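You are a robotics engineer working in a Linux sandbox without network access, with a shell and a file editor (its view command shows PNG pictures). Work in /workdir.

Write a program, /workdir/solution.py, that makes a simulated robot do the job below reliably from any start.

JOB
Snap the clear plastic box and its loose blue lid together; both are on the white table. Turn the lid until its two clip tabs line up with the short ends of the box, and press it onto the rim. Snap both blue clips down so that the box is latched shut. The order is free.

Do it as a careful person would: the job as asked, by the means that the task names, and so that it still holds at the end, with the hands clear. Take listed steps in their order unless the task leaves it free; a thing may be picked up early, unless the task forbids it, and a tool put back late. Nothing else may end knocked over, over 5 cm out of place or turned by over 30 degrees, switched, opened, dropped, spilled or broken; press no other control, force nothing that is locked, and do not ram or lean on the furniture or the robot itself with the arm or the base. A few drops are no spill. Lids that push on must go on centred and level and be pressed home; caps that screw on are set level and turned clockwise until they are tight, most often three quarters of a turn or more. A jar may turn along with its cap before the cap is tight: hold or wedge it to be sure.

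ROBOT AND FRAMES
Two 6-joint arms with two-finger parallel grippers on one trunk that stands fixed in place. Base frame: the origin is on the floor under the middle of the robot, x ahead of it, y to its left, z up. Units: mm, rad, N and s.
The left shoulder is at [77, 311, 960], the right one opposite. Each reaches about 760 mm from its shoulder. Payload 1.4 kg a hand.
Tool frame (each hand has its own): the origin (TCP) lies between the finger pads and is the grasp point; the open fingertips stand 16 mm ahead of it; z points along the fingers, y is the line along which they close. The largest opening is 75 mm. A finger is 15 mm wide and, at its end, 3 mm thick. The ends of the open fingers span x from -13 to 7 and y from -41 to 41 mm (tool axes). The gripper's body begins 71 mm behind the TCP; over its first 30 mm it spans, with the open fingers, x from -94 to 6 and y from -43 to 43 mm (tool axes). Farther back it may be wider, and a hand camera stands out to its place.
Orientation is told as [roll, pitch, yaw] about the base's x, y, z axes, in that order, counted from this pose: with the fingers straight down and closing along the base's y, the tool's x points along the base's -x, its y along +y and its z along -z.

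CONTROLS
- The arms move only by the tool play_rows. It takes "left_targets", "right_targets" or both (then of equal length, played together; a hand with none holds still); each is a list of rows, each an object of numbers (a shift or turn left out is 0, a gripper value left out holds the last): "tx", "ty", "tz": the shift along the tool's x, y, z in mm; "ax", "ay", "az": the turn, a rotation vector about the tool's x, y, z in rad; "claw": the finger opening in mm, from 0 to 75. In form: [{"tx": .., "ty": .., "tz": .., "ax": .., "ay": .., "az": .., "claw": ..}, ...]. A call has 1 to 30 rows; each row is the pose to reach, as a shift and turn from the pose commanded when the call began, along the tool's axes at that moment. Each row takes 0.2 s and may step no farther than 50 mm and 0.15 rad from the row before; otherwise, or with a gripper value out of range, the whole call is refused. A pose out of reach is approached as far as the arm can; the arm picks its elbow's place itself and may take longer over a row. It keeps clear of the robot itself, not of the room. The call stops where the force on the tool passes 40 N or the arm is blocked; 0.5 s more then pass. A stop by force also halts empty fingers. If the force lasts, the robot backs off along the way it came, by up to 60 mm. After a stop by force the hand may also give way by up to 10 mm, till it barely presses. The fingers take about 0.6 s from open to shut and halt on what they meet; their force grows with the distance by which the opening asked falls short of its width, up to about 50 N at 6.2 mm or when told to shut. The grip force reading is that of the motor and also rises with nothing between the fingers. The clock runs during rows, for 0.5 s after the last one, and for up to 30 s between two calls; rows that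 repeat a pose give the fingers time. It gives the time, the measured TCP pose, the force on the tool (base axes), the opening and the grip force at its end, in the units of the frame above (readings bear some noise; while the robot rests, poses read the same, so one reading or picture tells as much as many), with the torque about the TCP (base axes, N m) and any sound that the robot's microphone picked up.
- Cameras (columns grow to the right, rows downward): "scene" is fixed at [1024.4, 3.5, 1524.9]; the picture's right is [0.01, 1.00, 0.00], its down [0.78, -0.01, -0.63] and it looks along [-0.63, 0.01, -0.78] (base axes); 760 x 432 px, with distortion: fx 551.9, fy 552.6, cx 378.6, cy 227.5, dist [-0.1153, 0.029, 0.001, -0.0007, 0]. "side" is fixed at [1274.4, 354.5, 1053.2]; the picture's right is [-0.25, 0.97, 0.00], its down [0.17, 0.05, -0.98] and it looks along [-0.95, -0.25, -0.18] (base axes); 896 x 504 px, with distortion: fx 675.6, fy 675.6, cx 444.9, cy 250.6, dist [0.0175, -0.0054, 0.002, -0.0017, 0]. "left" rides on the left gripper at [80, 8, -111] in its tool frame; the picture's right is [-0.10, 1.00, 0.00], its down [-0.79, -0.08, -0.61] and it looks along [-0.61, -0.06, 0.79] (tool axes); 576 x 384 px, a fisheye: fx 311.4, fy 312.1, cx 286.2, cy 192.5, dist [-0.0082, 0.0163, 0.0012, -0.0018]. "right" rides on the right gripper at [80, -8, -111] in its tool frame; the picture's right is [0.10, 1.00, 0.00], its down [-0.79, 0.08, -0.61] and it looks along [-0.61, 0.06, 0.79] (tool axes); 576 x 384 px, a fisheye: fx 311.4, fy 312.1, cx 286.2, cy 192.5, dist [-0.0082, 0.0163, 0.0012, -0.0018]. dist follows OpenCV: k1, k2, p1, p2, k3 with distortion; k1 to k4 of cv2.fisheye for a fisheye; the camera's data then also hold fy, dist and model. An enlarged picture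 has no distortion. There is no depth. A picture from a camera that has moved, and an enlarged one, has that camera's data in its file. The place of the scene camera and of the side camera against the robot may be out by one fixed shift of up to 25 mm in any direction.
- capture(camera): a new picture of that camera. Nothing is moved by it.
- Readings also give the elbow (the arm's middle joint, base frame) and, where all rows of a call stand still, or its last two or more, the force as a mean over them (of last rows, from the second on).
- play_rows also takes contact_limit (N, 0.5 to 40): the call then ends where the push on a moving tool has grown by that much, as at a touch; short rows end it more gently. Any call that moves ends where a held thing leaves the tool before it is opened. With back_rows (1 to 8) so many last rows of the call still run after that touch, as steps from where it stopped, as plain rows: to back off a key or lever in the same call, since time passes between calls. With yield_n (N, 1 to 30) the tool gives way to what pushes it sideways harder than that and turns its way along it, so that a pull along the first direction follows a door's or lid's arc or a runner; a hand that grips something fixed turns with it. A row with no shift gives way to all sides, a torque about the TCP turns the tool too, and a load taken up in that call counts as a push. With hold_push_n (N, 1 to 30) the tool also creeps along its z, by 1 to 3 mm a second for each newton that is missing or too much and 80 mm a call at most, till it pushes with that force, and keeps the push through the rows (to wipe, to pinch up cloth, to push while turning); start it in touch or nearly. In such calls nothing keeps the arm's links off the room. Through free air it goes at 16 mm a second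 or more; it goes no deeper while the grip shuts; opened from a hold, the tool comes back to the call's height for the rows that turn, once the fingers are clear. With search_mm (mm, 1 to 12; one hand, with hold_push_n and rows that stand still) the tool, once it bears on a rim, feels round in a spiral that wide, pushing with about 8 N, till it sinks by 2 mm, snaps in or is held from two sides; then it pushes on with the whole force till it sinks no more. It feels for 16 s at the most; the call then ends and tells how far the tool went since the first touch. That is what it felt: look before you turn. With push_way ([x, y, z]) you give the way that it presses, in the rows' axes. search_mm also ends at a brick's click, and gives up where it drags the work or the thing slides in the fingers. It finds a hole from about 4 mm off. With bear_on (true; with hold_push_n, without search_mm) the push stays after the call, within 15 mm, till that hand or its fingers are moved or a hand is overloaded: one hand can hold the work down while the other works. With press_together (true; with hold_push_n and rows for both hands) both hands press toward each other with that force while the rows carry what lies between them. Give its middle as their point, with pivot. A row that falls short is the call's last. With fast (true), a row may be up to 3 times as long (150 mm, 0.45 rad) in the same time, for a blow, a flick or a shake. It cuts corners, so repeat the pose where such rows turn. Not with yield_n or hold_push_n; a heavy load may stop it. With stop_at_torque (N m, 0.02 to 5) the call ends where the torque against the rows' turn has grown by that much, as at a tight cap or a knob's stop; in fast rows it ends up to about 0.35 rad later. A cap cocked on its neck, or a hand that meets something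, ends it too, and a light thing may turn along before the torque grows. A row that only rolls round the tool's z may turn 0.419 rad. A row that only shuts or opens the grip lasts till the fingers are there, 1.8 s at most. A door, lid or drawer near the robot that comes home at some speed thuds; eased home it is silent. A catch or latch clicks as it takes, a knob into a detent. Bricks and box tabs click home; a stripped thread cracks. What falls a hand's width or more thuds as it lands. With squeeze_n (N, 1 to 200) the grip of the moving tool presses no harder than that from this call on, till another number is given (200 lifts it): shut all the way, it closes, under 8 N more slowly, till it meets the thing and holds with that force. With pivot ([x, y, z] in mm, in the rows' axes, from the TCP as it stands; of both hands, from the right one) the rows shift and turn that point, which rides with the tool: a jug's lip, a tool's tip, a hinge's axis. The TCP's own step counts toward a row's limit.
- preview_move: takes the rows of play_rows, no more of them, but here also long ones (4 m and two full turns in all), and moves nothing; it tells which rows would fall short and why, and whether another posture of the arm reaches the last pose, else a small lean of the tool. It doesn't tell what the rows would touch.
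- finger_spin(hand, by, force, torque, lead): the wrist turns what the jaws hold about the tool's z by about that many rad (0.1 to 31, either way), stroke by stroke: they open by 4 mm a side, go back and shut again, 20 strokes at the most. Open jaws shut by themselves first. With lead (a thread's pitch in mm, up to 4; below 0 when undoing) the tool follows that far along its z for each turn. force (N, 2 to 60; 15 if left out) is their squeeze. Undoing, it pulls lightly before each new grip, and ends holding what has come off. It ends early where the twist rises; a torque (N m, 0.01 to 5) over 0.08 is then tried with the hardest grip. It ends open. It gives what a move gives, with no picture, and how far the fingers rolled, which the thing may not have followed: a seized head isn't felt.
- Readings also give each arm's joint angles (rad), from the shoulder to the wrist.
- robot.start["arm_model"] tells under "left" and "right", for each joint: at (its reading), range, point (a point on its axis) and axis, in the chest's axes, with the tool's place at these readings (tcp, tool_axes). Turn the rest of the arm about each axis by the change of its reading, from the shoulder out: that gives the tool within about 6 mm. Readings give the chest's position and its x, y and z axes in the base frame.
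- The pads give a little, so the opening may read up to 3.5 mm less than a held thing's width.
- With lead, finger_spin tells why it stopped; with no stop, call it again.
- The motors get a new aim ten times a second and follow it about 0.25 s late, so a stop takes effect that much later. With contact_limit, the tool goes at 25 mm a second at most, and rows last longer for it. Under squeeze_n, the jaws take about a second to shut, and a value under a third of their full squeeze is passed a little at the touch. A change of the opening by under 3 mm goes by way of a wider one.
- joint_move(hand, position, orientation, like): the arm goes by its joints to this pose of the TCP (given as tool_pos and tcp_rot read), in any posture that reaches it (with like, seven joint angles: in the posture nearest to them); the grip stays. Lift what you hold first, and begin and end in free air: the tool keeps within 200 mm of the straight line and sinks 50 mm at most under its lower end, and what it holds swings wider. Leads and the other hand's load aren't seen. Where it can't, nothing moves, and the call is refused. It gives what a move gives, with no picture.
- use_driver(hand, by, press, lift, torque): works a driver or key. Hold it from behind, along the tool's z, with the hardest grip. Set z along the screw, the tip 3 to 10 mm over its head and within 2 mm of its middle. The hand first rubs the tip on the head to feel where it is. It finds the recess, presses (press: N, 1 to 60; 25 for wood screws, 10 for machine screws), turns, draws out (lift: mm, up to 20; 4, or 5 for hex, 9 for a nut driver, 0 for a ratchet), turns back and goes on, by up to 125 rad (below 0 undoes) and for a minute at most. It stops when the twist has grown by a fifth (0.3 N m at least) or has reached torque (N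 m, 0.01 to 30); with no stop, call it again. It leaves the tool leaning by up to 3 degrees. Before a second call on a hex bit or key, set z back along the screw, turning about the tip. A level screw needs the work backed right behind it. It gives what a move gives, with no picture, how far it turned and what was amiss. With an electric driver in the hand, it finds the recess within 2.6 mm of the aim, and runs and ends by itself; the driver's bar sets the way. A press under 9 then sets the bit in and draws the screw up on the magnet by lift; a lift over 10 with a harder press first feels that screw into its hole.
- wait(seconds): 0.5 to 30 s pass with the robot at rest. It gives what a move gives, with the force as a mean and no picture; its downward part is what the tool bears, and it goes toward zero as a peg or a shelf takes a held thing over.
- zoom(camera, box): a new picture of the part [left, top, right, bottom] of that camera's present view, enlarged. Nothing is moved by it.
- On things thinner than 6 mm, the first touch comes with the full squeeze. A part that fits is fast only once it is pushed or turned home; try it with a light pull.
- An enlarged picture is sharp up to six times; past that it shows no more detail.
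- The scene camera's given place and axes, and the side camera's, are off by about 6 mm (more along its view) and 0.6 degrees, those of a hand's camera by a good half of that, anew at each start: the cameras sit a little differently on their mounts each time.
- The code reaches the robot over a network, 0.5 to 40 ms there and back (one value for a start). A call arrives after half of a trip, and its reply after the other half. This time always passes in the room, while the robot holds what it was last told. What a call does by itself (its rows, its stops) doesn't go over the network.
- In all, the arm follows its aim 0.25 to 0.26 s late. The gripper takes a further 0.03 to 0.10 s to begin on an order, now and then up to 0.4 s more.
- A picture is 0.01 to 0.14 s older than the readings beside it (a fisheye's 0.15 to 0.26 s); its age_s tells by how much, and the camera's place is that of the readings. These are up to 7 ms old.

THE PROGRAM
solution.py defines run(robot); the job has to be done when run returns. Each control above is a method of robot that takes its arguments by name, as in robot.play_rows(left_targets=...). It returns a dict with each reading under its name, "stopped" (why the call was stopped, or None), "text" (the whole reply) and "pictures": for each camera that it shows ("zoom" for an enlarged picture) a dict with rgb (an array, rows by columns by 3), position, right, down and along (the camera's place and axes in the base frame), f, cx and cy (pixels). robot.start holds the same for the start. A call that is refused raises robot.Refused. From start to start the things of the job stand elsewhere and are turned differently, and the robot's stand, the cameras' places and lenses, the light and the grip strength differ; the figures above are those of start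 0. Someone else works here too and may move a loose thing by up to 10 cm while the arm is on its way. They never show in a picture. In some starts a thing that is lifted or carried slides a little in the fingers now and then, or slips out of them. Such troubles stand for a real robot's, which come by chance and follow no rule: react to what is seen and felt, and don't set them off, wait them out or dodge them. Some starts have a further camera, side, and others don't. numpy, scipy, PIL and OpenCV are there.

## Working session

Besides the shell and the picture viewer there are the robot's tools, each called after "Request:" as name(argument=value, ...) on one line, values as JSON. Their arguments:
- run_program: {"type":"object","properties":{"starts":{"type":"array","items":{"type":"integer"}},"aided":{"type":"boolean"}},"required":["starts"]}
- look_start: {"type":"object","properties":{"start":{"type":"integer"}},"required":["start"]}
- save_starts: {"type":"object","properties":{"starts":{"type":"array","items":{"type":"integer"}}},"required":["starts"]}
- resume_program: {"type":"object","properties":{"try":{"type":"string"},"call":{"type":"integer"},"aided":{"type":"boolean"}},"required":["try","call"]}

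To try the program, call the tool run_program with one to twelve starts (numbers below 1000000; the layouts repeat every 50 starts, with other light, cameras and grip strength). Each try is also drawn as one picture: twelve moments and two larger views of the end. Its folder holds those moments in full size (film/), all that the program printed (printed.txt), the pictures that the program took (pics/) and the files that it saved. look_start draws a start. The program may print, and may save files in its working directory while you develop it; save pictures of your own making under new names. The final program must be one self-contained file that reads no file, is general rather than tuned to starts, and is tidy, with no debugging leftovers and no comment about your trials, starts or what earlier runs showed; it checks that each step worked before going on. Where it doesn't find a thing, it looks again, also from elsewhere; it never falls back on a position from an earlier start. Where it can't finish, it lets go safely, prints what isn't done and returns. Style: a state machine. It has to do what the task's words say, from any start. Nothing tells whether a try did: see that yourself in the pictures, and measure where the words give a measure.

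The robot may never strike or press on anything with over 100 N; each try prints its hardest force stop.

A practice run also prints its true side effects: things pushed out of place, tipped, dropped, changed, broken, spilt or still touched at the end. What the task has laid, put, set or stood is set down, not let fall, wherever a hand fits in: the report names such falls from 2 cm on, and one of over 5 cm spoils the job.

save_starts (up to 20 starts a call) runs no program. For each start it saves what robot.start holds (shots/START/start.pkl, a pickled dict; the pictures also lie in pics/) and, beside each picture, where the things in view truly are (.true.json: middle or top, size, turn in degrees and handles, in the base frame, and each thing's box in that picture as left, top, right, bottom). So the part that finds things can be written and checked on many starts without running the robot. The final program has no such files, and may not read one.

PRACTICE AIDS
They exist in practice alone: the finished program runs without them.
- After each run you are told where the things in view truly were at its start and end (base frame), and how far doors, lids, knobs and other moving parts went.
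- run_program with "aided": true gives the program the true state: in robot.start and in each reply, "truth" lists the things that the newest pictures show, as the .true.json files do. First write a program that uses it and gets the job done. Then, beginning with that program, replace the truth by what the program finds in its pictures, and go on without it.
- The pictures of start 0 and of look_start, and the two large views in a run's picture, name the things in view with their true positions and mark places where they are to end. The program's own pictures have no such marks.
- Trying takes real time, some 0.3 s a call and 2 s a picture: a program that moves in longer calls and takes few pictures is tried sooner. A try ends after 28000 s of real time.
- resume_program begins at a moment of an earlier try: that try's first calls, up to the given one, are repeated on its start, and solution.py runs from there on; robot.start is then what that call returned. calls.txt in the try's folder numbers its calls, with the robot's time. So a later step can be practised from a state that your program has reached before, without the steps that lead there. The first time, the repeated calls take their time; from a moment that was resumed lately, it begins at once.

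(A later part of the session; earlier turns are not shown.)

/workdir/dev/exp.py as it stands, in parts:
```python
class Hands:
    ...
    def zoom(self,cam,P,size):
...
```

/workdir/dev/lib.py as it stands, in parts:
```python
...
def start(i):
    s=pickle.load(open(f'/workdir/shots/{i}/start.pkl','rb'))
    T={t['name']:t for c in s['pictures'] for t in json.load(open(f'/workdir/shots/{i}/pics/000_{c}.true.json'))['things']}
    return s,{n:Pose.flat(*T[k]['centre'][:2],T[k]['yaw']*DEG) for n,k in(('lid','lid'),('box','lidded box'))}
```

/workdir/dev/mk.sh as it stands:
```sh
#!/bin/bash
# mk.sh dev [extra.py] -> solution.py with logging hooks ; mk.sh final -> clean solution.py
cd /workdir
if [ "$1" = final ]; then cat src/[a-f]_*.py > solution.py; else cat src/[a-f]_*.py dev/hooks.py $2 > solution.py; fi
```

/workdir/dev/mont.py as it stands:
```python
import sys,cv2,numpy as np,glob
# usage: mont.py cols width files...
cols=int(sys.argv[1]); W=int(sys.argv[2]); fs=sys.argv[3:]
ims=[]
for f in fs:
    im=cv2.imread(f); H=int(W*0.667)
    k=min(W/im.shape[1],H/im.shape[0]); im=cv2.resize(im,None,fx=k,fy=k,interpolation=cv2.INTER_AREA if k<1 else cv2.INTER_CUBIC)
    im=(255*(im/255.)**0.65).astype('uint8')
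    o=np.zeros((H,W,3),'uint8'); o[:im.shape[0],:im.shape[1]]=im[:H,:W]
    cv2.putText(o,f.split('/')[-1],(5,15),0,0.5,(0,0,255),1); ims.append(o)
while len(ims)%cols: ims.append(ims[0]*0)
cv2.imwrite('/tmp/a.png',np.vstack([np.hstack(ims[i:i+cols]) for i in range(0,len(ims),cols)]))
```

```bash
cd /workdir; cat src/e_plan.py src/f_job.py
```

```text
# ---------------------------------------------------------------- planning

WORK_PLACE = Pose.flat(455, 25, 90 * DEG)
WAITING_PLACES = (Pose.flat(575, -105, 90 * DEG), Pose.flat(470, -150, 0), Pose.flat(590, 120, 90 * DEG))
OTHER = {"lid": "box", "box": "lid"}
HOVER = 45.0
OPENING = {"lid": 32.0, "box": 36.0}
SQUEEZE = {"lid": 200, "box": 15}
WIDTHS = {"lid": (6.0, 16.0), "box": (1.5, 16.0)}
BLOCKS = {"lid": (((85, 49, 17), 29), ((103, 22, 35), 0)), "box": (((81.5, 45.5, RIM_HEIGHT), 26),)}
HAND = np.array([(x, side * y, z) for side in (1, -1) for xs, y, z in (
    ((-10, 6), 21, 15), ((-22, 0, 20), 32, -15), ((-35, 0, 35), 44, -45), ((-94, -40, 30), 43, -71), ((100,), 20, -95))
    for x in xs])


def gap(name, pose, points):
    """The least distance of the points from the thing."""
    local, distances = pose.inv() @ points, []
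    for (half_x, half_y, height), radius in BLOCKS[name]:
        beyond = np.maximum(np.abs(local[:, :2]) - [half_x - radius, half_y - radius], 0)
        beside = np.maximum(np.linalg.norm(beyond, axis=1) - radius, 0)
        distances.append(np.hypot(beside, np.maximum(local[:, 2] - height, 0)).min())
    return min(distances)


def gap_between(name, pose, other_pose):
    """The distance of the thing from the other one, seen from above."""
    points = np.vstack([ring(x, y, radius, 0) for (x, y, _), radius in BLOCKS[name]])
    points = np.vstack([points + share * (np.roll(points, 1, axis=0) - points) for share in (0, 0.25, 0.5, 0.75)])
    return gap(OTHER[name], level(other_pose), level(pose) @ points)


def between(start, goal, share):
    step = share * start.step_to(goal)
    return start.moved(step[:3], step[3:])


def nearest_turn(goal, pose):
    """Both things look the same after half a turn: the goal in the way that is nearer to the pose."""
    return goal if goal.R[:, 0] @ pose.R[:, 0] >= 0 else goal.half_turned()


def route(name, start, goal, other_pose):
    """The thing's poses on its way: just off the table, or over the other thing if that is in the way."""
    shares = np.linspace(0, 1, 9)
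    height = 6.0 if name == "box" else 12.0
    if min(gap_between(name, between(start, goal, share), other_pose) for share in shares) < 4:
        height = max(other_pose.p[2] - TABLE_Z + BLOCKS[OTHER[name]][-1][0][2], RIM_HEIGHT * (name == "lid")) + 22
    first, last = level(start, height), level(goal, height)
    return [start] + [between(first, last, share) for share in shares[::4]] + [goal]


def grips(name):
    """Ways to pinch the lid's rim or the box's wall: a cost and the tool's pose in the thing's frame."""
    if name == "lid":
        walls, depth, taper = ((0, 43.3, 0), (180, 43.3, 0)), 12.5, 0.0
    else:
        walls, depth, taper = ((0, 41, 0), (180, 41, 0), (90, 77, 1), (270, 77, 1)), 42.0, 7 * DEG
    for (turn, reach, short), flip, lean, along in itertools.product(
            walls, (0, np.pi), (0, -10, 10, -18, 18, -26, -34), (0, -20, 20)):
        if not (short and along):
            tool = tool_pose([along, reach, depth], flip, lean * DEG, taper * np.cos(flip))
            yield abs(lean) / 10 + abs(along) / 12 + short, Pose.flat(0, 0, turn * DEG, 0) @ tool


def plan_grip(arms, name, poses, other_pose):
    """The best arm and grip with which the thing can be taken through the poses, or None."""
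    best, best_cost = None, np.inf
    for cost, grip in sorted(grips(name), key=lambda pair: pair[0]):
        if cost > best_cost:
            break
        tools = [pose @ grip for pose in poses]
        if any(pose.p[2] < TABLE_Z + 20 and gap(OTHER[name], other_pose, tool @ HAND) < 8
               for pose, tool in zip(poses, tools)):
            continue
        for arm in arms:
            path = [arm.ahead]
            for tool in [tools[0].moved(UP * HOVER)] + tools + [tools[-1].moved(UP * 25)]:
                q, miss = arm.solve(tool, path[-1])
                if miss > 0.5:
                    break
                path.append(q)
            else:
                cramped = max(0.0, 0.2 - min(arm.slack(q) for q in path[1:]))
                total = cost + 15 * cramped + 0.4 * np.abs(path[1] - arm.q).max()
                if total < best_cost:
                    best, best_cost = (arm, grip), total
    return best


def easiest(arm, poses):
    """The first of the poses that the arm takes with ease, else the one it takes best; with a score."""
    best = None
    for pose in poses:
        q, miss = arm.solve(pose, arm.ahead)
        score = arm.slack(q) - miss
        if best is None or score > best[1]:
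            best = pose, score
        if score > 0.25:
            break
    return best


def watching(arm, target):
    """The joint readings at which the hand is out of the way and its camera faces the target."""
    tip = np.array([270.0, np.sign(arm.points[0][1]) * 260, 930])
    heading = np.arctan2(*(target - tip)[1::-1])
    return arm.solve(tool_pose(tip, heading, -38 * DEG), arm.ahead)[0]


HOOK_CORNER = np.array([74.4, -38.3, 0.0])
HOOK_TILT = np.array([8.0, 4.1, 0.0]) * DEG


def hooking(box, offset, depth, tilt):
    """The lid over the box, one corner tilted that deep past the rim and that far out on the diagonal."""
    R = rot(tilt * HOOK_TILT)
    return box @ Pose(R, HOOK_CORNER + [offset, -offset, RIM_HEIGHT - depth] - R @ HOOK_CORNER)


# ---------------------------------------------------------------- the job

class Job:
    """The state machine. Each state is a method that does one step and gives the next state."""

    LIMITS = {"survey": 30, "search": 6, "move_lid": 5, "move_box": 6, "pick_lid": 7, "set_lid": 12,
              "press_lid": 4, "snap_clips": 4, "recover": 8}

    def __init__(self, robot):
        self.robot = robot
        self.hands = Hands(robot)
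        self.world = World(self.hands.arms)
        self.eyes = Eyes(robot, self.hands, self.world)
        self.visits = collections.Counter()
        self.pressed = self.latched = False

    def run(self):
        state = self.begin
        while state:
            name = state.__name__
            self.visits[name] += 1
            if self.visits[name] > self.LIMITS.get(name, 1):
                state = self.give_up
                continue
            try:
                state = state()
            except (Blocked, self.robot.Refused) as trouble:
                print(f"{name} was cut short: {trouble}")
                state = None if name == "give_up" else self.recover

    # ---- what is known

    @property
    def lid(self):
        return self.world.pose("lid")

    @property
    def box(self):
        return self.world.pose("box")

    def lid_is_seated(self, slack=1.0):
        return abs(self.lid.p[2] - TABLE_Z - SEAT_HEIGHT) < 2.2 * slack and self.lid.tilt < 1.6 * DEG * slack

    def is_at_work_place(self, pose):
        step = WORK_PLACE.step_to(nearest_turn(level(pose), WORK_PLACE))
        return abs(step[0]) < 32 and abs(step[1]) < 45 and abs(step[5]) < 15 * DEG

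    def route_onto(self, box):
        return route("lid", self.lid, nearest_turn(level(box, SEAT_HEIGHT), self.lid), box)

    # ---- states

    def begin(self):
        self.eyes.look("lid", "box")
        for arm in self.hands.arms:
            self.hands.swing(arm, watching(arm, WORK_PLACE.p))
        return self.survey

    def survey(self):
        """Looks at both things and chooses the next step."""
        seen = self.eyes.look("lid", "box")
        if "lid" in seen and self.lid_is_seated():
            self.world.place("box", level(self.lid), ON_TABLE / [50, 50, 1, 1, 1, 50])
            shut = self.eyes.shut_clips()
            self.latched = all(shut)
            if self.latched:
                return self.finish
            return self.snap_clips if self.pressed else self.press_lid
        self.pressed = False
        if len(seen) < 2:
            return self.search
        if self.is_at_work_place(self.box) or not self.eyes.on_table("lid"):
            return self.pick_lid
        clear = gap_between("lid", self.lid, WORK_PLACE) > 15
        if clear and plan_grip(self.hands.arms, "lid", self.route_onto(WORK_PLACE), WORK_PLACE):
            return self.move_box
        return self.move_lid

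    def search(self):
        """Takes the hands to other lookouts, which also clears the fixed cameras' view."""
        targets = ((500, 300), (500, -200)), ((600, 100), (600, -50)), ((380, 150), (380, -50))
        for arm, (x, y) in zip(self.hands.arms, targets[self.visits["search"] % 3]):
            self.hands.follow({arm: [watching(arm, np.array([x, y, TABLE_Z]))]})
        return self.survey

    def move_lid(self):
        """Takes the lid out of the way of the box's work place."""
        places = [place for place in WAITING_PLACES if gap_between("lid", place, self.box) > 15]
        self.relocate("lid", places)
        return self.survey

    def move_box(self):
        """Brings the box to where both hands reach its ends, in two goes if one grip can't do it."""
        goal = nearest_turn(WORK_PLACE, self.box)
        partway = Pose(self.box.R, between(self.box, goal, 0.6).p)
        self.relocate("box", [place for place in (goal, between(self.box, goal, 0.6), partway)
                              if gap_between("box", place, self.lid) > 10])
        return self.survey

    def pick_lid(self):
        arm = self.take_hold("lid", lambda: self.route_onto(self.box))
        if arm is None:
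            return self.survey
        poses = self.route_onto(self.box)
        self.carry(arm, "lid", [level(self.lid, self.lid.p[2] - TABLE_Z + 12)])
        if "lid" not in self.eyes.look("lid", "box"):
            return self.recover
        self.carry(arm, "lid", poses[1:3])
        return self.set_lid

    def set_lid(self):
        """Hooks a corner of the lid over the box's, which lines the two up, and lowers the rest."""
        arm = self.world.holders["lid"]
        for _ in range(3):
            box = self.facing_grip(arm, self.box)
            self.carry(arm, "lid", [hooking(box, 6, -14, 1)])
            if len(self.eyes.look("lid", "box")) < 2:
                continue
            if np.linalg.norm(self.box.p - box.p) < 8:
                break
        else:
            return self.recover
        box = self.facing_grip(arm, self.box)
        for offset, depth, tilt in ((6, -5, 1), (6, 2, 1), (6, 7, 1), (3, 7, 1), (0, 7, 1), (-3, 7, 1), (-6, 7, 1)):
            tool = self.holding_at(arm, "lid", hooking(box, offset, depth, tilt))
            self.hands.glide({arm: tool}, step=3)
            self.hands.settle(arm, tool, 3, (1.5 if offset == 6 else 3, 1.5))
        for offset, depth, tilt in ((-7, 8, 0.6), (-8, 9, 0.3), (-9, 11.5, 0)):
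            self.hands.glide({arm: self.holding_at(arm, "lid", hooking(box, offset, depth, tilt))}, step=3)
        self.world.loosen("lid", SHIFTED / 2)
        self.world.place("box", level(self.lid), ON_TABLE / [25, 25, 1, 1, 1, 25])
        if "lid" in self.eyes.look("lid", "box") and self.lid_is_seated(slack=1.8):
            self.release(arm, "lid", self.lid, SHIFTED)
            return self.survey
        self.hands.glide({arm: arm.true_pose().moved(UP * 25)}, step=6)
        return self.set_lid

    def press_lid(self):
        """Presses on the lid's middle with the shut fingers until it snaps home."""
        arm, tool = self.pressing_pose()
        self.approach(arm, tool, 0.0)
        self.hands.settle(arm, tool.moved(UP * HOVER))
        self.hands.sounds.clear()
        self.hands.glide({arm: tool}, step=8)
        for force in (7.0, 14.0, 20.0):
            self.hands.glide({arm: tool}, forces={arm: -force * UP})
            if "snap" in self.hands.sounds and force > 10:
                break
        self.pressed = True
        self.hands.glide({arm: tool})
        self.withdraw(arm)
        self.world.loosen("lid", NUDGED)
        self.world.loosen("box", NUDGED)
        return self.survey

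    def pressing_pose(self):
        middle = self.lid @ (UP * 12.5)
        options = []
        for arm in self.hands.arms:
            heading = np.arctan2(*(middle - arm.points[0])[1::-1])
            poses = [tool_pose(middle + UP * HOVER, heading, -lean * DEG) for lean in (0, 10, 20, 30)]
            pose, score = easiest(arm, poses)
            options.append((score - np.linalg.norm(middle - arm.points[0]) / 500, arm, pose.moved(-UP * HOVER)))
        return max(options, key=lambda option: option[0])[1:]

    def snap_clips(self):
        """Folds both clips down at once, so that each hand's push holds the box against the other's."""
        def tips(out, up):
            lid = nearest_turn(level(self.lid, SEAT_HEIGHT), WORK_PLACE)
            return {arm: tool_pose(lid @ [end * out, 0, up], lid.yaw - 90 * DEG, -10 * DEG, end * 30 * DEG)
                    for arm, end in zip(self.hands.arms, (1, -1))}

        for arm, tool in tips(97, 55 - HOVER).items():
            self.approach(arm, tool, 0.0)
        before = self.lid
        if "lid" in self.eyes.look("lid") and np.linalg.norm(self.lid.p - before.p) < 8:
            for arm, tool in tips(96, 45).items():
                self.hands.settle(arm, tool)
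            self.hands.glide(tips(96, 10), step=5)
            self.hands.glide(tips(93, 4), step=3)
            inward = {arm: 8 * unit((self.lid.p - tool.p) * [1, 1, 0]) for arm, tool in tips(88, 3).items()}
            self.hands.glide(tips(87, 3), step=1.5, forces=inward)
            self.hands.glide(tips(92, 4), step=2)
            self.hands.glide(tips(110, 10), step=6)
            self.eyes.shapes["lid"] = lid_shape((0, 0))
            self.world.loosen("lid", NUDGED)
            self.world.loosen("box", NUDGED)
        for arm in self.hands.arms:
            self.withdraw(arm)
        return self.survey

    def recover(self):
        """Puts down what is held and takes the hands back to their lookouts."""
        self.let_go()
        return self.survey

    def finish(self):
        print("Done: the lid is on the box and both clips are shut.")

    def give_up(self):
        on = "lid" in self.world.anchors and self.lid_is_seated() and not self.world.holders["lid"]
        print("Not done:", "the clips aren't both shut." if on else "the lid isn't on the box, and the clips aren't shut.")
        self.let_go()

    # ---- steps that the states share

    def approach(self, arm, tool, opening):
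        """Takes the hand to hover over the tool pose."""
        hover = tool.moved(UP * HOVER)
        if arm.true_pose(arm.aim).p[2] > hover.p[2] + 30:
            self.hands.follow({arm: [arm.reachable(hover.moved(UP * max(20, TABLE_Z + 140 - hover.p[2])))]}, opening, 70)
        self.hands.glide({arm: hover}, opening)

    def withdraw(self, arm):
        """Lifts the empty hand clear and takes it back to its lookout."""
        tool = arm.true_pose(arm.aim)
        self.hands.follow({arm: arm.line(tool.moved(UP * 25), 3)})
        self.hands.follow({arm: [arm.reachable(tool.moved(UP * max(50, TABLE_Z + 150 - tool.p[2])))]})
        self.hands.follow({arm: [watching(arm, WORK_PLACE.p)]}, 75.0, 70)

    def take_hold(self, name, poses):
        """Pinches the thing so that it can be taken through poses(); gives the arm, or None."""
        plan = plan_grip(self.hands.arms, name, poses(), self.world.pose(OTHER[name]))
        if plan is None:
            return None
        arm, grip = plan
        before = self.world.pose(name) @ grip
        self.approach(arm, before, OPENING[name])
        seen = self.eyes.look(name)
        tool = self.world.pose(name) @ grip
        if name not in seen or np.linalg.norm(before.step_to(tool) * [1, 1, 1, 150, 150, 150]) > 25:
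            self.withdraw(arm)
            return None
        self.hands.glide({arm: tool.moved(UP * 30)}, step=8)
        self.hands.settle(arm, tool.moved(UP * 30), 3, (1.5, 4))
        if name == "lid":
            self.hands.glide({arm: tool.moved(-UP)}, step=5)
            self.hands.glide({arm: tool.moved(-UP)}, forces={arm: -2.5 * UP})
        else:
            self.hands.glide({arm: tool}, step=8)
        self.hands.grip(arm, 0.0, squeeze_n=SQUEEZE[name])
        if not WIDTHS[name][0] < arm.opening < WIDTHS[name][1]:
            self.release(arm, name, self.world.pose(name), NUDGED)
            return None
        self.world.place(name, self.world.pose(name), SHIFTED, holder=arm)
        return arm

    def holding_at(self, arm, name, pose):
        """The tool's pose at which the held thing has that pose."""
        held = self.world.pose(name)
        return nearest_turn(pose, held) @ held.inv() @ arm.true_pose()

    def facing_grip(self, arm, box):
        """The box's frame in which the hand holds the lid on the -y side."""
        box = level(box)
        return box if (arm.true_pose().p - self.lid.p) @ box.R[:, 1] < 0 else box.half_turned()

    def carry(self, arm, name, poses):
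        for pose in poses:
            self.hands.glide({arm: self.holding_at(arm, name, pose)}, step=14)
            if arm.opening < WIDTHS[name][0]:
                raise Blocked(f"the {name} slipped out of the fingers")

    def relocate(self, name, places):
        """Moves the thing to the first of the places to which it can be taken."""
        for place in places:
            def poses():
                pose = self.world.pose(name)
                return route(name, pose, nearest_turn(place, pose), self.world.pose(OTHER[name]))

            if plan_grip(self.hands.arms, name, poses(), self.world.pose(OTHER[name])):
                arm = self.take_hold(name, poses)
                if arm:
                    self.carry(arm, name, poses()[1:-1])
                    self.put_down(arm, name)
                return

    def put_down(self, arm, name):
        """Lowers the held thing onto the table and lets go of it."""
        place = level(self.world.pose(name))
        self.hands.glide({arm: self.holding_at(arm, name, place.moved(-UP))}, step=6, forces={arm: -1.5 * UP})
        self.release(arm, name, place, 2 * NUDGED + ON_TABLE * [0, 0, 1, 1, 1, 0])

    def release(self, arm, name, pose, sigma):
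        self.hands.relax(arm)
        self.hands.grip(arm, OPENING[name] - 6)
        self.world.place(name, pose, sigma)
        self.withdraw(arm)

    def let_go(self):
        for name, arm in list(self.world.holders.items()):
            if arm and arm.opening > WIDTHS[name][0]:
                self.put_down(arm, name)
            elif arm:
                self.world.place(name, level(self.world.pose(name)), NUDGED + ON_TABLE * [0, 0, 1, 1, 1, 0])
        for arm in self.hands.arms:
            self.withdraw(arm)
            self.hands.swing(arm, arm.aim)


def run(robot):
    Job(robot).run()
```

```bash
cd /workdir; dev/mk.sh dev; python3 -c "import solution"; cat dev/last.sh; ls runs | tail -3
```

```text
#!/bin/bash
ls -d /workdir/runs/*/ | sort | tail -${1:-1}
020_start2
021_start2
022_start2
```

Request:
run_program(starts=[2], aided=true)

```text
start 2: the program ran to its end; ended at 378 s after 243 calls; force stops 0; side effects: none; picture: runs/023_start2/film.png
truly, at the start (base frame, mm): lidded box middle [457.0, 96.0, 780.0], turned -92.0 degrees; right lid clip middle [570.0, -144.0, 775.0], turned to 98.6 degrees (shut 0.0, open 100.0); left lid clip middle [570.0, 43.0, 775.0], turned to 98.6 degrees (shut 0.0, open 100.0); lid middle [570.0, -50.0, 758.0], turned -90.0 degrees
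truly, at the end (base frame, mm): lidded box middle [467.0, -24.0, 780.0], turned -91.0 degrees; right lid clip middle [465.0, -109.0, 804.0], turned to -0.0 degrees (shut 0.0, open 100.0); left lid clip middle [470.0, 61.0, 804.0], turned to -0.0 degrees (shut 0.0, open 100.0); lid middle [467.0, -24.0, 809.0], turned -91.0 degrees
truly, parts that move: right lid clip turns from 0 (shut) to 100 (open) degrees: 98.6 at the start, -0 to 98.6 on the way, -0 at the end; left lid clip turns from 0 (shut) to 100 (open) degrees: 98.6 at the start, -0 to 98.6 on the way, -0 at the end
Done: the lid is on the box and both clips are shut.
{'begin': 1, 'survey': 8, 'move_box': 4, 'pick_lid': 1, 'set_lid': 2, 'press_lid': 1, 'snap_clips': 1, 'finish': 1}
```

```bash
cd /workdir; cat runs/023_start2/log.txt | cut -c1-260
```

```text
  look [1.2, 5] ['box', 'lid'] 10.7s l*:sc 1.02/0.98 [0] l:si 1.10/1.00 [1] l:ri 0.93/0.89 [2] l:le 0.47/0.45 b*:sc 0.73/0.96 [1] b:si 0.98/0.95 [1] b:ri 0.52/0.86 [2] b:le 0.48/0.51
     est lid [565.6 -62.7 749.9] y-89.8 t0.0 | box [452.3  83.5 750.1] y-92.5 t0.0
     TRUE l 98.6 | lid [570.0, -50.0] y-90.0 t0 [750.0, 767.0] | lidded [457.0, 96.0] y-92.0 t0 [750.0, 811.0] | r 98.6
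SURVEY [14.6, 7]
  look [15.6, 12] ['box', 'lid'] 5.4s l:sc 1.06/0.98 [1] l:si 1.05/0.98 [1] l:ri 1.00/0.97 [1] l:le 0.64/0.58 b:sc 0.79/1.00 [1] b:si 0.99/0.97 [2] b:ri 0.98/0.97 [1] b:le 0.68/0.71 [12]
     est lid [575.3 -58.7 749.9] y-90.1 t0.0 | box [462.6  87.8 750.1] y-92.7 t0.0
     TRUE l 98.6 | lid [570.0, -50.0] y-90.0 t0 [750.0, 767.0] | lidded [457.0, 96.0] y-92.0 t0 [750.0, 811.0] | r 98.6
  plan lid ('right', 'tip', array([ -0. , -43.3,  12.5]), 'z', array([ 0. ,  5.6, -8.3]), 'x', array([-0. , -8.3, -5.6])) lift 83 1.1s
MOVE_BOX [15.6, 12]
  plan box ('left', 'tip', array([ -0., -41.,  42.]), 'z', array([ 1.2, -0.1, -9.9]), 'x', array([ 0.5, 10. , -0. ])) lift 6 0.2s
  plan box ('left', 'tip', array([ -0., -41.,  42.]), 'z', array([ 1.2, -0.1, -9.9]), 'x', array([ 0.5, 10. , -0. ])) lift 6 0.2s
  look [33.2, 20] ['box'] 1.6s b:sc 0.79/1.00 [1] b:si 0.98/0.97 [1] b:ri 1.01/0.99 [3] b:le 0.45/0.60
     est lid [575.1 -58.8 749.9] y-90.1 t0.0 | box [462.4  87.7 750.1] y-92.7 t0.0
     TRUE l 98.6 | lid [570.0, -50.0] y-90.0 t0 [750.0, 767.0] | lidded [457.0, 96.0] y-92.0 t0 [750.0, 811.0] | r 98.6
  grip left 0.0 -> 0.2 tip [419.4  91.4 789.2] F [-0.3  0.2  0.7]
  grip left 30.0 -> 30.1 tip [418.6  91.9 789.2] F [-1.1  1.3  0.1]
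SURVEY [52.6, 29]
  look [53.7, 34] ['box', 'lid'] 3.5s l:sc 1.05/0.98 [0] l:si 1.05/0.98 [1] l:ri 1.00/0.98 [1] l:le 0.46/0.41 b:sc 0.79/0.99 [0] b:si 0.99/0.98 [1] b:ri 0.98/0.97 [0] b:le 0.63/0.65
     est lid [576.9 -58.5 749.9] y-90.1 t0.0 | box [461.1  87.7 750.1] y-93.5 t0.0
     TRUE l 98.6 | lid [570.0, -50.0] y-90.0 t0 [750.0, 767.0] | lidded [454.0, 96.0] y-93.0 t0 [750.0, 811.0] | r 98.6
  plan lid ('right', 'tip', array([ -0. , -43.3,  12.5]), 'z', array([ 0. ,  4.4, -9. ]), 'x', array([-0. , -9. , -4.4])) lift 83 0.8s
MOVE_BOX [53.7, 34]
  plan box ('left', 'tip', array([ -0., -41.,  42.]), 'z', array([ 1.2, -0.1, -9.9]), 'x', array([ 0.6, 10. ,  0. ])) lift 6 0.2s
  plan box ('left', 'tip', array([ -0., -41.,  42.]), 'z', array([ 1.2, -0.1, -9.9]), 'x', array([ 0.6, 10. ,  0. ])) lift 6 0.2s
  look [69.2, 42] ['box'] 1.8s b:sc 0.79/1.00 [0] b:si 0.97/0.97 [1] b:ri 1.01/0.99 [2] b:le 0.50/0.63
     est lid [576.9 -58.5 749.9] y-90.1 t0.0 | box [461.1  87.7 750.1] y-93.6 t0.0
     TRUE l 98.6 | lid [570.0, -50.0] y-90.0 t0 [750.0, 767.0] | lidded [454.0, 96.0] y-93.0 t0 [750.0, 811.0] | r 98.6
  grip left 0.0 -> 0.0 tip [417.9  91.5 788.7] F [-0.5  1.   0.7]
  grip left 30.0 -> 30.3 tip [417.8  91.5 788.8] F [ 0.4  0.9 -0.2]
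SURVEY [88.9, 51]
  look [89.9, 56] ['box', 'lid'] 2.7s l:sc 1.06/0.98 [0] l:si 1.05/0.98 [1] l:ri 0.99/0.97 [1] l:le 0.45/0.40 b:sc 0.80/1.00 [1] b:si 0.99/0.98 [0] b:ri 0.98/0.96 [1] b:le 0.63/0.65
     est lid [578.3 -58.4 749.9] y-90.1 t0.0 | box [458.8  87.6 750.1] y-94.7 t0.0
     TRUE l 98.6 | lid [570.0, -50.0] y-90.0 t0 [750.0, 767.0] | lidded [450.0, 96.0] y-95.0 t0 [750.0, 811.0] | r 98.6
  plan lid ('right', 'tip', array([ -0. , -43.3,  12.5]), 'z', array([ 0. ,  4.4, -9. ]), 'x', array([-0. , -9. , -4.4])) lift 83 1.0s
MOVE_BOX [89.9, 56]
  plan box ('left', 'tip', array([ -0., -41.,  42.]), 'z', array([ 1.2, -0.1, -9.9]), 'x', array([ 0.8, 10. ,  0. ])) lift 6 0.2s
  plan box ('left', 'tip', array([ -0., -41.,  42.]), 'z', array([ 1.2, -0.1, -9.9]), 'x', array([ 0.8, 10. ,  0. ])) lift 6 0.1s
  look [103.9, 64] ['box'] 1.8s b:sc 0.79/0.99 [0] b:si 0.97/0.98 [0] b:ri 1.01/0.99 [1] b:le 0.48/0.60
     est lid [578.3 -58.4 749.9] y-90.1 t0.0 | box [458.8  87.6 750.1] y-94.7 t0.0
     TRUE l 98.6 | lid [570.0, -50.0] y-90.0 t0 [750.0, 767.0] | lidded [450.0, 96.0] y-95.0 t0 [750.0, 811.0] | r 98.6
  grip left 0.0 -> 0.4 tip [417.3  91.3 790.6] F [-2.7  1.6  1. ]
  grip left 30.0 -> 30.4 tip [417.4  91.3 790.7] F [-1.5  0.8 -0.1]
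SURVEY [123.2, 73]
  look [124.2, 78] ['box', 'lid'] 3.5s l:sc 1.07/0.98 [0] l:si 1.06/0.99 [1] l:ri 0.99/0.97 [1] l:le 0.66/0.61 b:sc 0.80/0.99 [0] b:si 0.99/0.98 [0] b:ri 0.97/0.95 [1] b:le 0.62/0.64
     est lid [578.7 -58.4 749.9] y-90.1 t0.0 | box [457.8  87.6 750.1] y-94.8 t0.0
     TRUE l 98.6 | lid [570.0, -50.0] y-90.0 t0 [750.0, 767.0] | lidded [449.0, 96.0] y-95.0 t0 [750.0, 811.0] | r 98.6
  plan lid ('right', 'tip', array([ -0. , -43.3,  12.5]), 'z', array([ 0. ,  4.4, -9. ]), 'x', array([-0. , -9. , -4.4])) lift 83 1.0s
MOVE_BOX [124.2, 78]
  plan box ('left', 'tip', array([ -0., -41.,  42.]), 'z', array([ 1.2, -0.1, -9.9]), 'x', array([ 0.8, 10. ,  0. ])) lift 6 0.1s
  plan box ('left', 'tip', array([ -0., -41.,  42.]), 'z', array([ 1.2, -0.1, -9.9]), 'x', array([ 0.8, 10. ,  0. ])) lift 6 0.1s
  look [138.9, 86] ['box'] 2.8s b:sc 0.79/1.00 [0] b:si 0.97/0.98 [0] b:ri 1.01/0.99 [1] b:le 0.63/0.95 [32]
     est lid [577.9 -58.7 749.9] y-90.3 t0.0 | box [457.7  87.9 750.1] y-95.1 t0.0
     TRUE l 98.6 | lid [570.0, -50.0] y-90.0 t0 [750.0, 767.0] | lidded [449.0, 96.0] y-95.0 t0 [750.0, 811.0] | r 98.6
  grip left 0.0 -> 6.7 tip [415.7  93.2 790.2] F [-2.1  2.6  0.2]
  grip left 30.0 -> 29.7 tip [411.3  28.1 791. ] F [ 1.1  0.1 -0.3]
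SURVEY [168.2, 99]
  look [169.2, 104] ['box', 'lid'] 3.3s l:sc 1.06/0.98 [0] l:si 1.05/0.98 [1] l:ri 0.97/0.94 [2] l:le 0.67/0.62 b:sc 0.82/0.99 [1] b:si 1.00/0.99 [1] b:ri 0.89/0.98 [1] b:le 0.66/0.70
     est lid [577.7 -58.7 749.8] y-90.3 t0.0 | box [455.3  26.4 750.1] y-90.4 t0.0
     TRUE l 98.6 | lid [570.0, -50.0] y-90.0 t0 [750.0, 767.0] | lidded [447.0, 34.0] y-90.0 t0 [750.0, 811.0] | r 98.6
PICK_LID [169.2, 104]
  plan lid ('right', 'tip', array([ -0. , -43.3,  12.5]), 'z', array([ 0. ,  4.4, -9. ]), 'x', array([-0.1, -9. , -4.4])) lift 83 0.8s
  look [185.3, 112] ['lid'] 2.1s l:sc 1.05/0.98 [0] l:si 1.06/0.99 [1] l:ri 0.57/0.99 [5] l:le 0.77/0.73 [21]
     est lid [577.7 -58.4 749.8] y-90.2 t0.0 | box [455.2  26.5 750.1] y-90.3 t0.0
     TRUE l 98.6 | lid [570.0, -50.0] y-90.0 t0 [750.0, 767.0] | lidded [452.0, -38.0] y-90.0 t0 [750.0, 811.0] | r 98.6
  grip right 0.0 -> 10.7 tip [534.6 -59.4 762.5] F [-2.7 -1.4  2.8]
  look [194.2, 126] ['box', 'lid'] 8.7s l:sc 0.91/0.95 [0] l:si 0.69/0.75 [1] l:ri 0.56/0.95 [3] l:le 0.48/0.52 b:sc 0.25/0.36 b:si 0.24/0.23 b:ri 0.26/0.38 b:le 0.19/0.23 b*:sc 0.25/0.35 b*:si 0.77/0.97 [1] b:sc 0.47/0.92 [2] b:ri 0.65/0.87 [3] b:le 0.44/0.58
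     est lid [574.4 -60.3 754.1] y-90.4 t0.9 | box [455.5 -44.9 750.3] y-92.7 t0.0
     TRUE l 98.4 | lid [567.0, -52.0] y-90.0 t1 [753.0, 773.0] | lidded [448.0, -37.0] y-92.0 t0 [750.0, 811.0] | r 98.5
SET_LID [208.9, 128]
  look [215.6, 134] ['box', 'lid'] 4.2s l:sc 0.94/1.00 [1] l:si 1.04/0.98 [2] l:ri 0.58/0.91 [2] l:le 0.76/0.87 [10] b:sc 0.62/0.99 [1] b:si 0.57/0.75 [1] b:ri 0.01/0.30 b:le 0.72/0.98 [9]
     est lid [446.3 -52.7 832.7] y-92.4 t8.1 | box [455.5 -44.9 750. ] y-92.6 t0.0
     TRUE l 98.3 | lid [438.0, -45.0] y-92.0 t8 [821.0, 861.0] | lidded [448.0, -37.0] y-92.0 t0 [750.0, 811.0] | r 98.4
  look [239.1, 156] ['box', 'lid'] 4.5s l:sc 0.92/0.98 [1] l:si 0.96/0.96 [0] l:ri 0.60/0.95 [5] l:le 0.80/0.95 [1] b:sc 0.48/0.98 [7] b:si 0.40/0.73 [8] b:ri 0.13/0.97 b:le 0.49/0.90 [5]
     est lid [467.3 -38.4 807.8] y-92.8 t2.0 | box [466.4 -38.  750.3] y-92.2 t0.2
     TRUE l 98.1 | lid [459.0, -29.0] y-93.0 t2 [805.0, 828.0] | lidded [459.0, -29.0] y-92.0 t1 [749.0, 814.0] | r 98.2
SET_LID [245.3, 157]
  look [248.9, 163] ['box', 'lid'] 3.9s l:sc 0.91/1.00 [2] l:si 1.03/0.98 [1] l:ri 0.57/0.91 [3] l:le 0.76/0.88 [3] b:sc 0.59/0.99 [4] b:si 0.72/0.96 [5] b:ri 0.00/0.25 b:le 0.71/0.98 [14]
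     est lid [456.6 -45.6 830.9] y-91.8 t7.9 | box [466.1 -38.2 750.2] y-92.2 t0.2
     TRUE l 98.0 | lid [447.0, -37.0] y-92.0 t8 [820.0, 859.0] | lidded [457.0, -30.0] y-92.0 t0 [750.0, 811.0] | r 98.1
  look [272.7, 186] ['box', 'lid'] 4.5s l:sc 0.93/0.97 [0] l:si 0.95/0.97 [0] l:ri 0.60/0.94 [1] l:le 0.80/0.91 [2] b:sc 0.39/0.87 [1] b:si 0.43/0.82 [4] b:ri 0.19/0.57 b:le 0.50/0.98 [3]
     est lid [474.5 -31.  800.4] y-92.2 t0.2 | box [474.3 -31.4 749.8] y-92.3 t0.2
     TRUE l 97.8 | lid [466.0, -23.0] y-92.0 t0 [800.0, 817.0] | lidded [466.0, -23.0] y-92.0 t0 [750.0, 811.0] | r 97.9
   TEXT [279.5, 188] ['heard: snap']
  grip right 26.0 -> 25.8 tip [431.3 -31.  814.2] F [0.9 0.  0.2]
SURVEY [288.1, 191]
  look [289.1, 196] ['box', 'lid'] 4.1s l:sc 0.97/0.97 [0] l:si 1.01/0.98 [0] l:ri 0.95/0.89 [4] l:le 0.97/0.89 [2] b:sc 0.39/0.88 [1] b:si 0.42/0.82 [2] b:ri 0.40/0.83 [1] b:le 0.51/0.98 [1]
     est lid [474.4 -31.  800.4] y-92.2 t0.2 | box [474.3 -31.4 749.7] y-92.3 t0.2
     TRUE l 97.8 | lid [466.0, -23.0] y-92.0 t0 [800.0, 817.0] | lidded [466.0, -23.0] y-92.0 t0 [750.0, 811.0] | r 97.9
  clips [False, False]
PRESS_LID [289.1, 196]
SURVEY [323.1, 209]
  look [324.2, 214] ['box', 'lid'] 4.4s l:sc 0.97/0.97 [0] l:si 1.00/0.97 [0] l:ri 1.08/0.97 [1] l:le 0.98/0.89 [1] b:sc 0.37/0.84 [1] b:si 0.43/0.82 [4] b:ri 0.41/0.85 [1] b:le 0.51/1.00 [1]
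     est lid [474.5 -30.8 800.4] y-92.2 t0.2 | box [474.4 -31.3 749.9] y-92.2 t0.1
     TRUE l 97.8 | lid [466.0, -23.0] y-92.0 t0 [800.0, 817.0] | lidded [466.0, -23.0] y-92.0 t0 [750.0, 811.0] | r 97.9
  clips [False, False]
SNAP_CLIPS [324.2, 214]
  look [346.2, 224] ['lid'] 1.8s l:sc 0.97/0.97 [0] l:si 0.95/0.98 [0] l:ri 1.08/0.99 [1] l:le 0.99/0.92 [3]
     est lid [474.6 -30.8 800.4] y-92.1 t0.2 | box [474.5 -30.8 750. ] y-92.2 t0.0
     TRUE l 97.8 | lid [466.0, -23.0] y-92.0 t0 [800.0, 817.0] | lidded [466.0, -23.0] y-92.0 t0 [750.0, 811.0] | r 97.9
   TEXT [355.0, 229] ['heard: click, click']
SURVEY [377.0, 238]
  look [378.0, 243] ['box', 'lid'] 3.9s l:sc 0.79/0.76 [2] l:si 0.74/0.68 l:ri 0.73/0.68 l:le 0.73/0.65 b:sc 0.33/0.78 [1] b:si 0.42/0.82 [14] b:ri 0.37/0.84 [2] b:le 0.48/0.98 [1]
     est lid [475.9 -32.8 800.3] y-91.6 t0.2 | box [475.5 -31.6 750.3] y-91.3 t0.1
     TRUE l -0.0 | lid [467.0, -24.0] y-91.0 t0 [800.0, 817.0] | lidded [467.0, -24.0] y-91.0 t0 [750.0, 811.0] | r -0.0
  clips [True, True]
FINISH [378.0, 243]
errors left [-1.3  0.4 -1.4 -1.  -1.6  3.6] [  6.3 -10.7  -2.3   1.9  -2.5  -1.4] [-0.2  0.2  0. ]
errors right [ 0.  -0.   0.8  0.7  0.1 -1.2] [ 9.  -6.9 -2.8 -1.5 -0.5  3.2] [-0.1 -0.  -0. ]
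```

View /workdir/runs/023_start2/film.png

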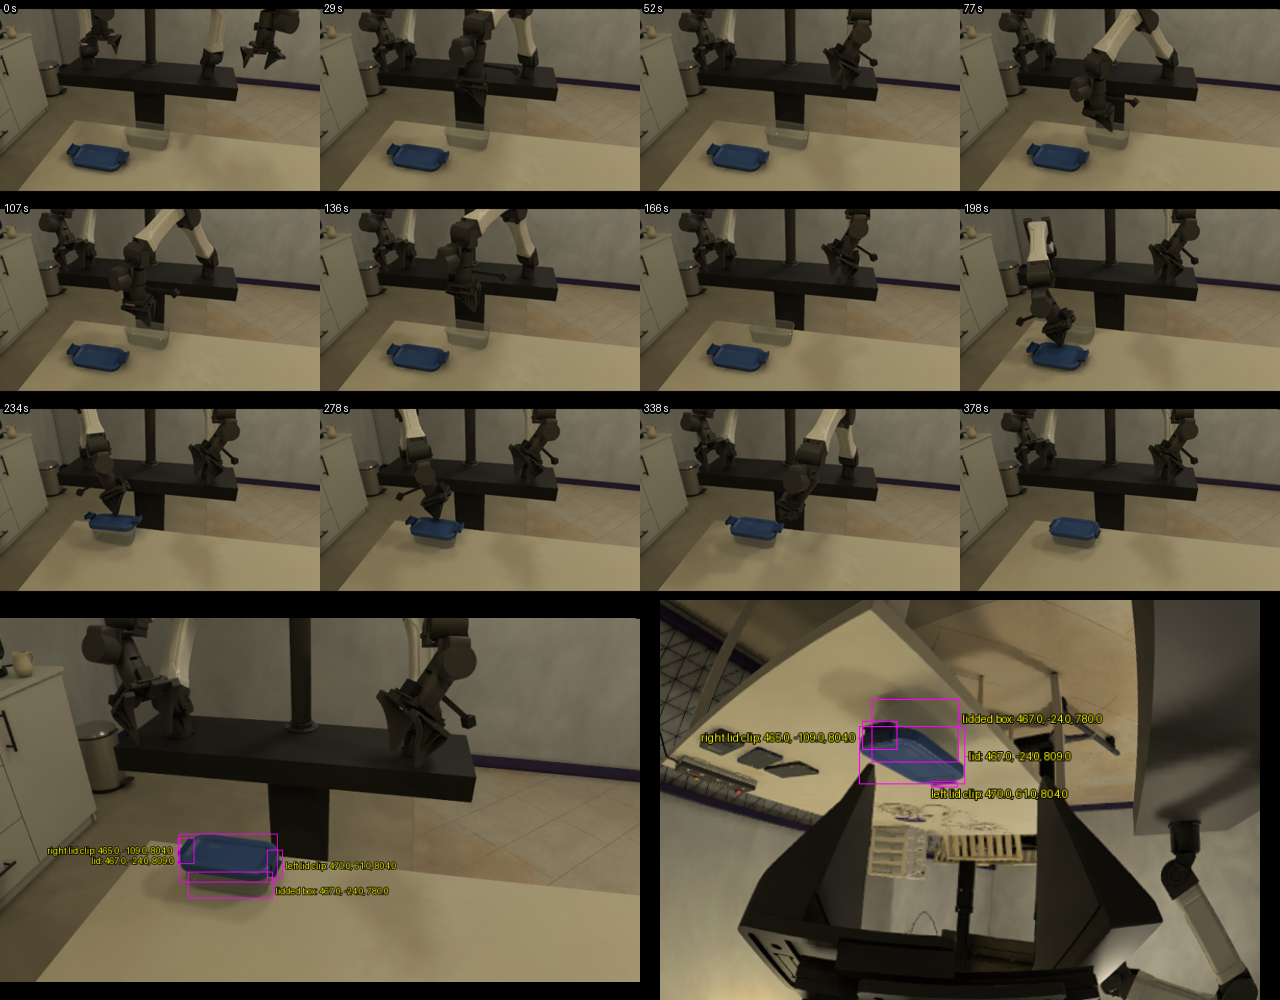

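```bash
cd /workdir; ls runs/023_start2/pics | head -40; cat dev/lib.py; head -30 runs/023_start2/calls.txt | cut -c1-200
```

```text
000_left.json
000_left.png
000_right.json
000_right.png
000_scene.json
000_scene.png
000_side.json
000_side.png
002_scene.json
002_scene.png
003_side.json
003_side.png
004_right.json
004_right.png
005_left.json
005_left.png
010_zoom.json
010_zoom.png
011_zoom.json
011_zoom.png
012_zoom.json
012_zoom.png
013_zoom.json
013_zoom.png
019_zoom.json
019_zoom.png
020_zoom.json
020_zoom.png
021_zoom.json
021_zoom.png
022_left.json
022_left.png
036_zoom.json
036_zoom.png
037_zoom.json
037_zoom.png
038_zoom.json
038_zoom.png
039_zoom.json
039_zoom.png
import glob,pickle,json,time,sys
exec(''.join(open(f).read() for f in sorted(glob.glob('/workdir/src/[a-f]_*.py'))))
np.set_printoptions(precision=2,suppress=True,linewidth=170)
def draw(shape,s,im=None):
    v=s.view
    if im is None: im=(255*(v.data['rgb'][:,:,::-1]/255.)**0.8).astype('uint8').copy()
    P,n=outline(shape,s.pose,v)
    if len(P)==0: return im
    px=v.project(s.pose@P); sc=v.px_per_mm(s.pose.p)
    o,f=edge_offsets(v,shape.blue,px,n,max(2,sc),sc)
    for q,ok in zip(px,f&(np.abs(o)<max(0.8,0.4*sc))): cv2.circle(im,(int(round(q[0])),int(round(q[1]))),0 if v.width<600 else 1,(0,255,0) if ok else (0,0,255),-1)
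    return im
def loadpic(f):
    d=json.load(open(f[:-4]+'.json')); d['rgb']=cv2.imread(f)[:,:,::-1].copy(); return d
def start(i):
    s=pickle.load(open(f'/workdir/shots/{i}/start.pkl','rb'))
    T={t['name']:t for c in s['pictures'] for t in json.load(open(f'/workdir/shots/{i}/pics/000_{c}.true.json'))['things']}
    return s,{n:Pose.flat(*T[k]['centre'][:2],T[k]['yaw']*DEG) for n,k in(('lid','lid'),('box','lidded box'))}
1 1.2 s wait
2 1.2 s capture
3 1.3 s capture
4 1.4 s capture
5 1.4 s capture
6 13.3 s joint_move
7 14.6 s joint_move
8 15.6 s wait
9 15.6 s zoom
10 15.7 s zoom
11 15.8 s zoom
12 15.8 s zoom
13 29.1 s play_rows
14 30.8 s play_rows
15 32.1 s play_rows
16 33.2 s wait
17 33.2 s zoom
18 33.2 s zoom
19 33.3 s zoom
20 33.3 s capture
21 35.7 s play_rows
22 37.1 s play_rows
23 40.0 s play_rows
24 40.9 s play_rows
25 42.1 s play_rows
26 43.2 s play_rows
27 45.0 s play_rows
28 51.5 s play_rows
29 52.6 s play_rows
30 53.7 s wait
```

```bash
cd /workdir; python3 dev/mont.py 3 1500 runs/023_start2/pics/{005_left,012_zoom,013_zoom,022_left,021_zoom,039_zoom}.png; cat runs/023_start2/pics/013_zoom.json; df -h /workdir | tail -1
```

```text
{"position": [190.6, 375.9, 982.7], "right": [0.8248, 0.5623, 0.0589], "down": [0.0949, -0.2405, 0.966], "along": [0.5574, -0.7912, -0.2517], "f": 708.0, "cx": 195.0, "cy": 459.1, "age_s": 0.228}/dev/vda        252G  1.9G   80G   3% /
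```

View /tmp/a.png

```text
read_image /tmp/a.png failed: ret.returncode=1, ret.stderr=b'convert: the picture is 4500x2000 pixels; each side may be at most 4096\n'
```

```bash
cd /workdir; python3 dev/mont.py 3 500 runs/023_start2/pics/{005_left,012_zoom,013_zoom,022_left,021_zoom,039_zoom}.png
```

```text
(no output)
```

View /tmp/a.png

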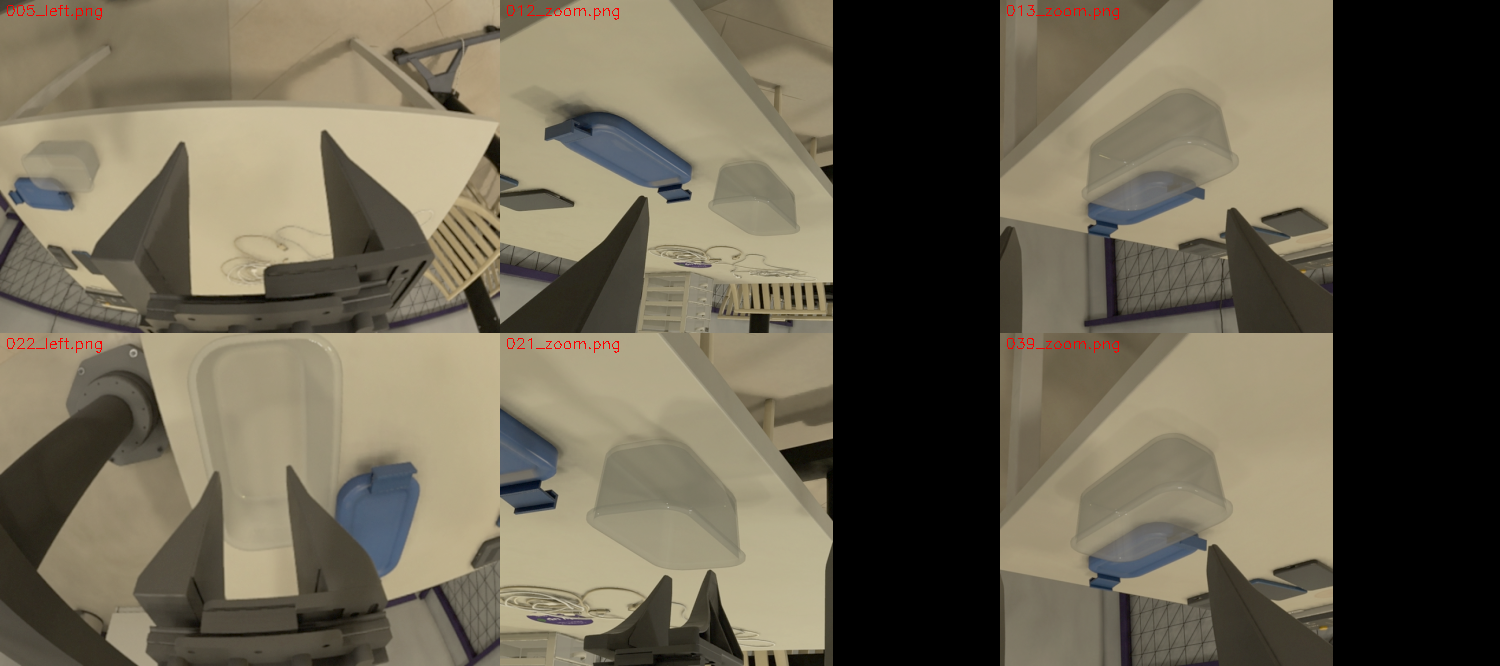

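```bash
cd /workdir; ls runs/023_start2/film; sed -n 42,52p runs/023_start2/calls.txt; python3 - <<'E'
import cv2,glob
f=sorted(glob.glob('/workdir/runs/023_start2/film/*'))
print([ (x.split('/')[-1],cv2.imread(x).shape) for x in f[:5]])
E
```

```text
00_0s.png
01_29s.png
02_52s.png
03_77s.png
04_107s.png
05_136s.png
06_166s.png
07_198s.png
08_234s.png
09_278s.png
10_338s.png
11_378s.png
42 69.4 s capture
43 72.0 s play_rows
44 73.5 s play_rows
45 76.4 s play_rows
46 77.4 s play_rows
47 78.5 s play_rows
48 79.6 s play_rows
49 81.4 s play_rows
50 87.9 s play_rows
51 88.9 s play_rows
52 89.9 s wait
[('00_0s.png', (400, 640, 3)), ('01_29s.png', (400, 640, 3)), ('02_52s.png', (400, 640, 3)), ('03_77s.png', (400, 640, 3)), ('04_107s.png', (400, 640, 3))]
```

```bash
cd /workdir; python3 - <<'E'
import cv2,numpy as np
ims=[cv2.resize(cv2.imread(f'runs/023_start2/film/{n}.png')[150:340,200:440],None,fx=3,fy=3,interpolation=cv2.INTER_CUBIC) for n in('03_77s','04_107s')]
cv2.imwrite('/tmp/a.png',(255*(np.hstack(ims)/255.)**0.6).astype('uint8'))
E
```

```text
(no output)
```

View /tmp/a.png

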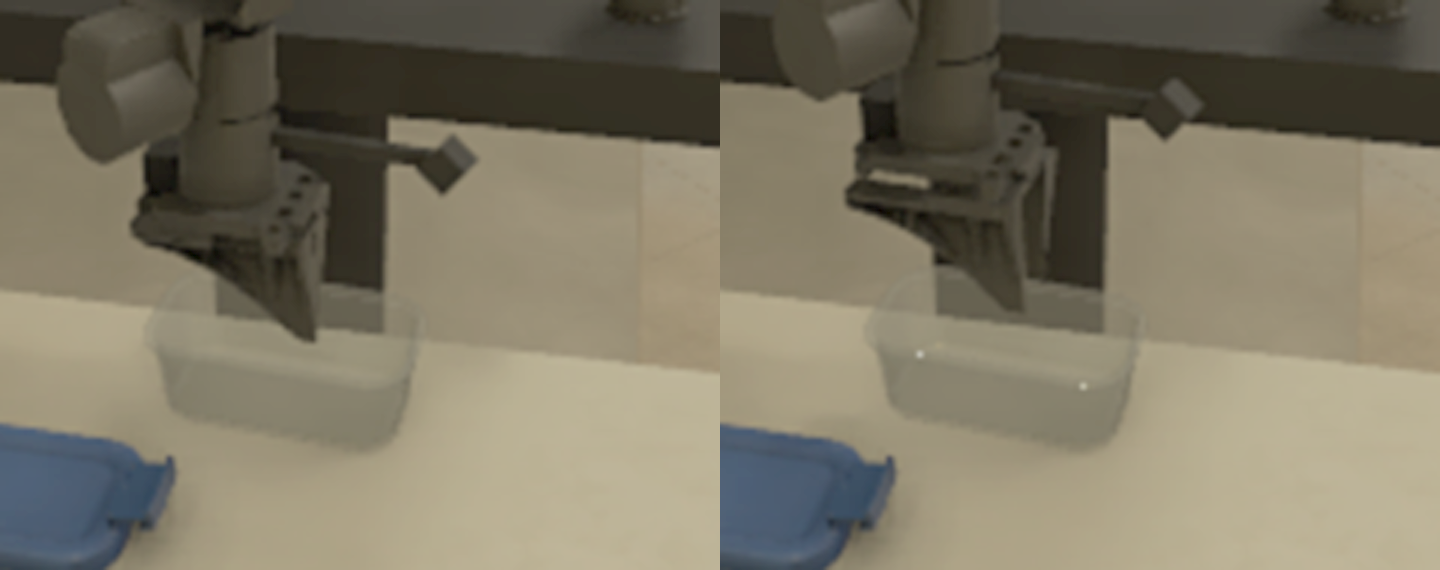

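```bash
cd /workdir; cat > solution.py <<'E'
def run(robot):
    print(robot.start['left_gripper_width'], robot.start['left_gripper_force'])
    robot.capture(camera='left')
    robot.zoom(camera='left',box=[180,100,420,260])
    robot.capture(camera='right')
    robot.zoom(camera='right',box=[300,60,480,240])
    robot.zoom(camera='scene',box=[300,130,480,260])
    r=robot.play_rows(left_targets=[{'tz':-5*k} for k in range(1,7)])
    print(r['text'])
    robot.capture(camera='left')
    r=robot.capture(camera='right')
    print(r['truth'])
E
```

```text
(no output)
```

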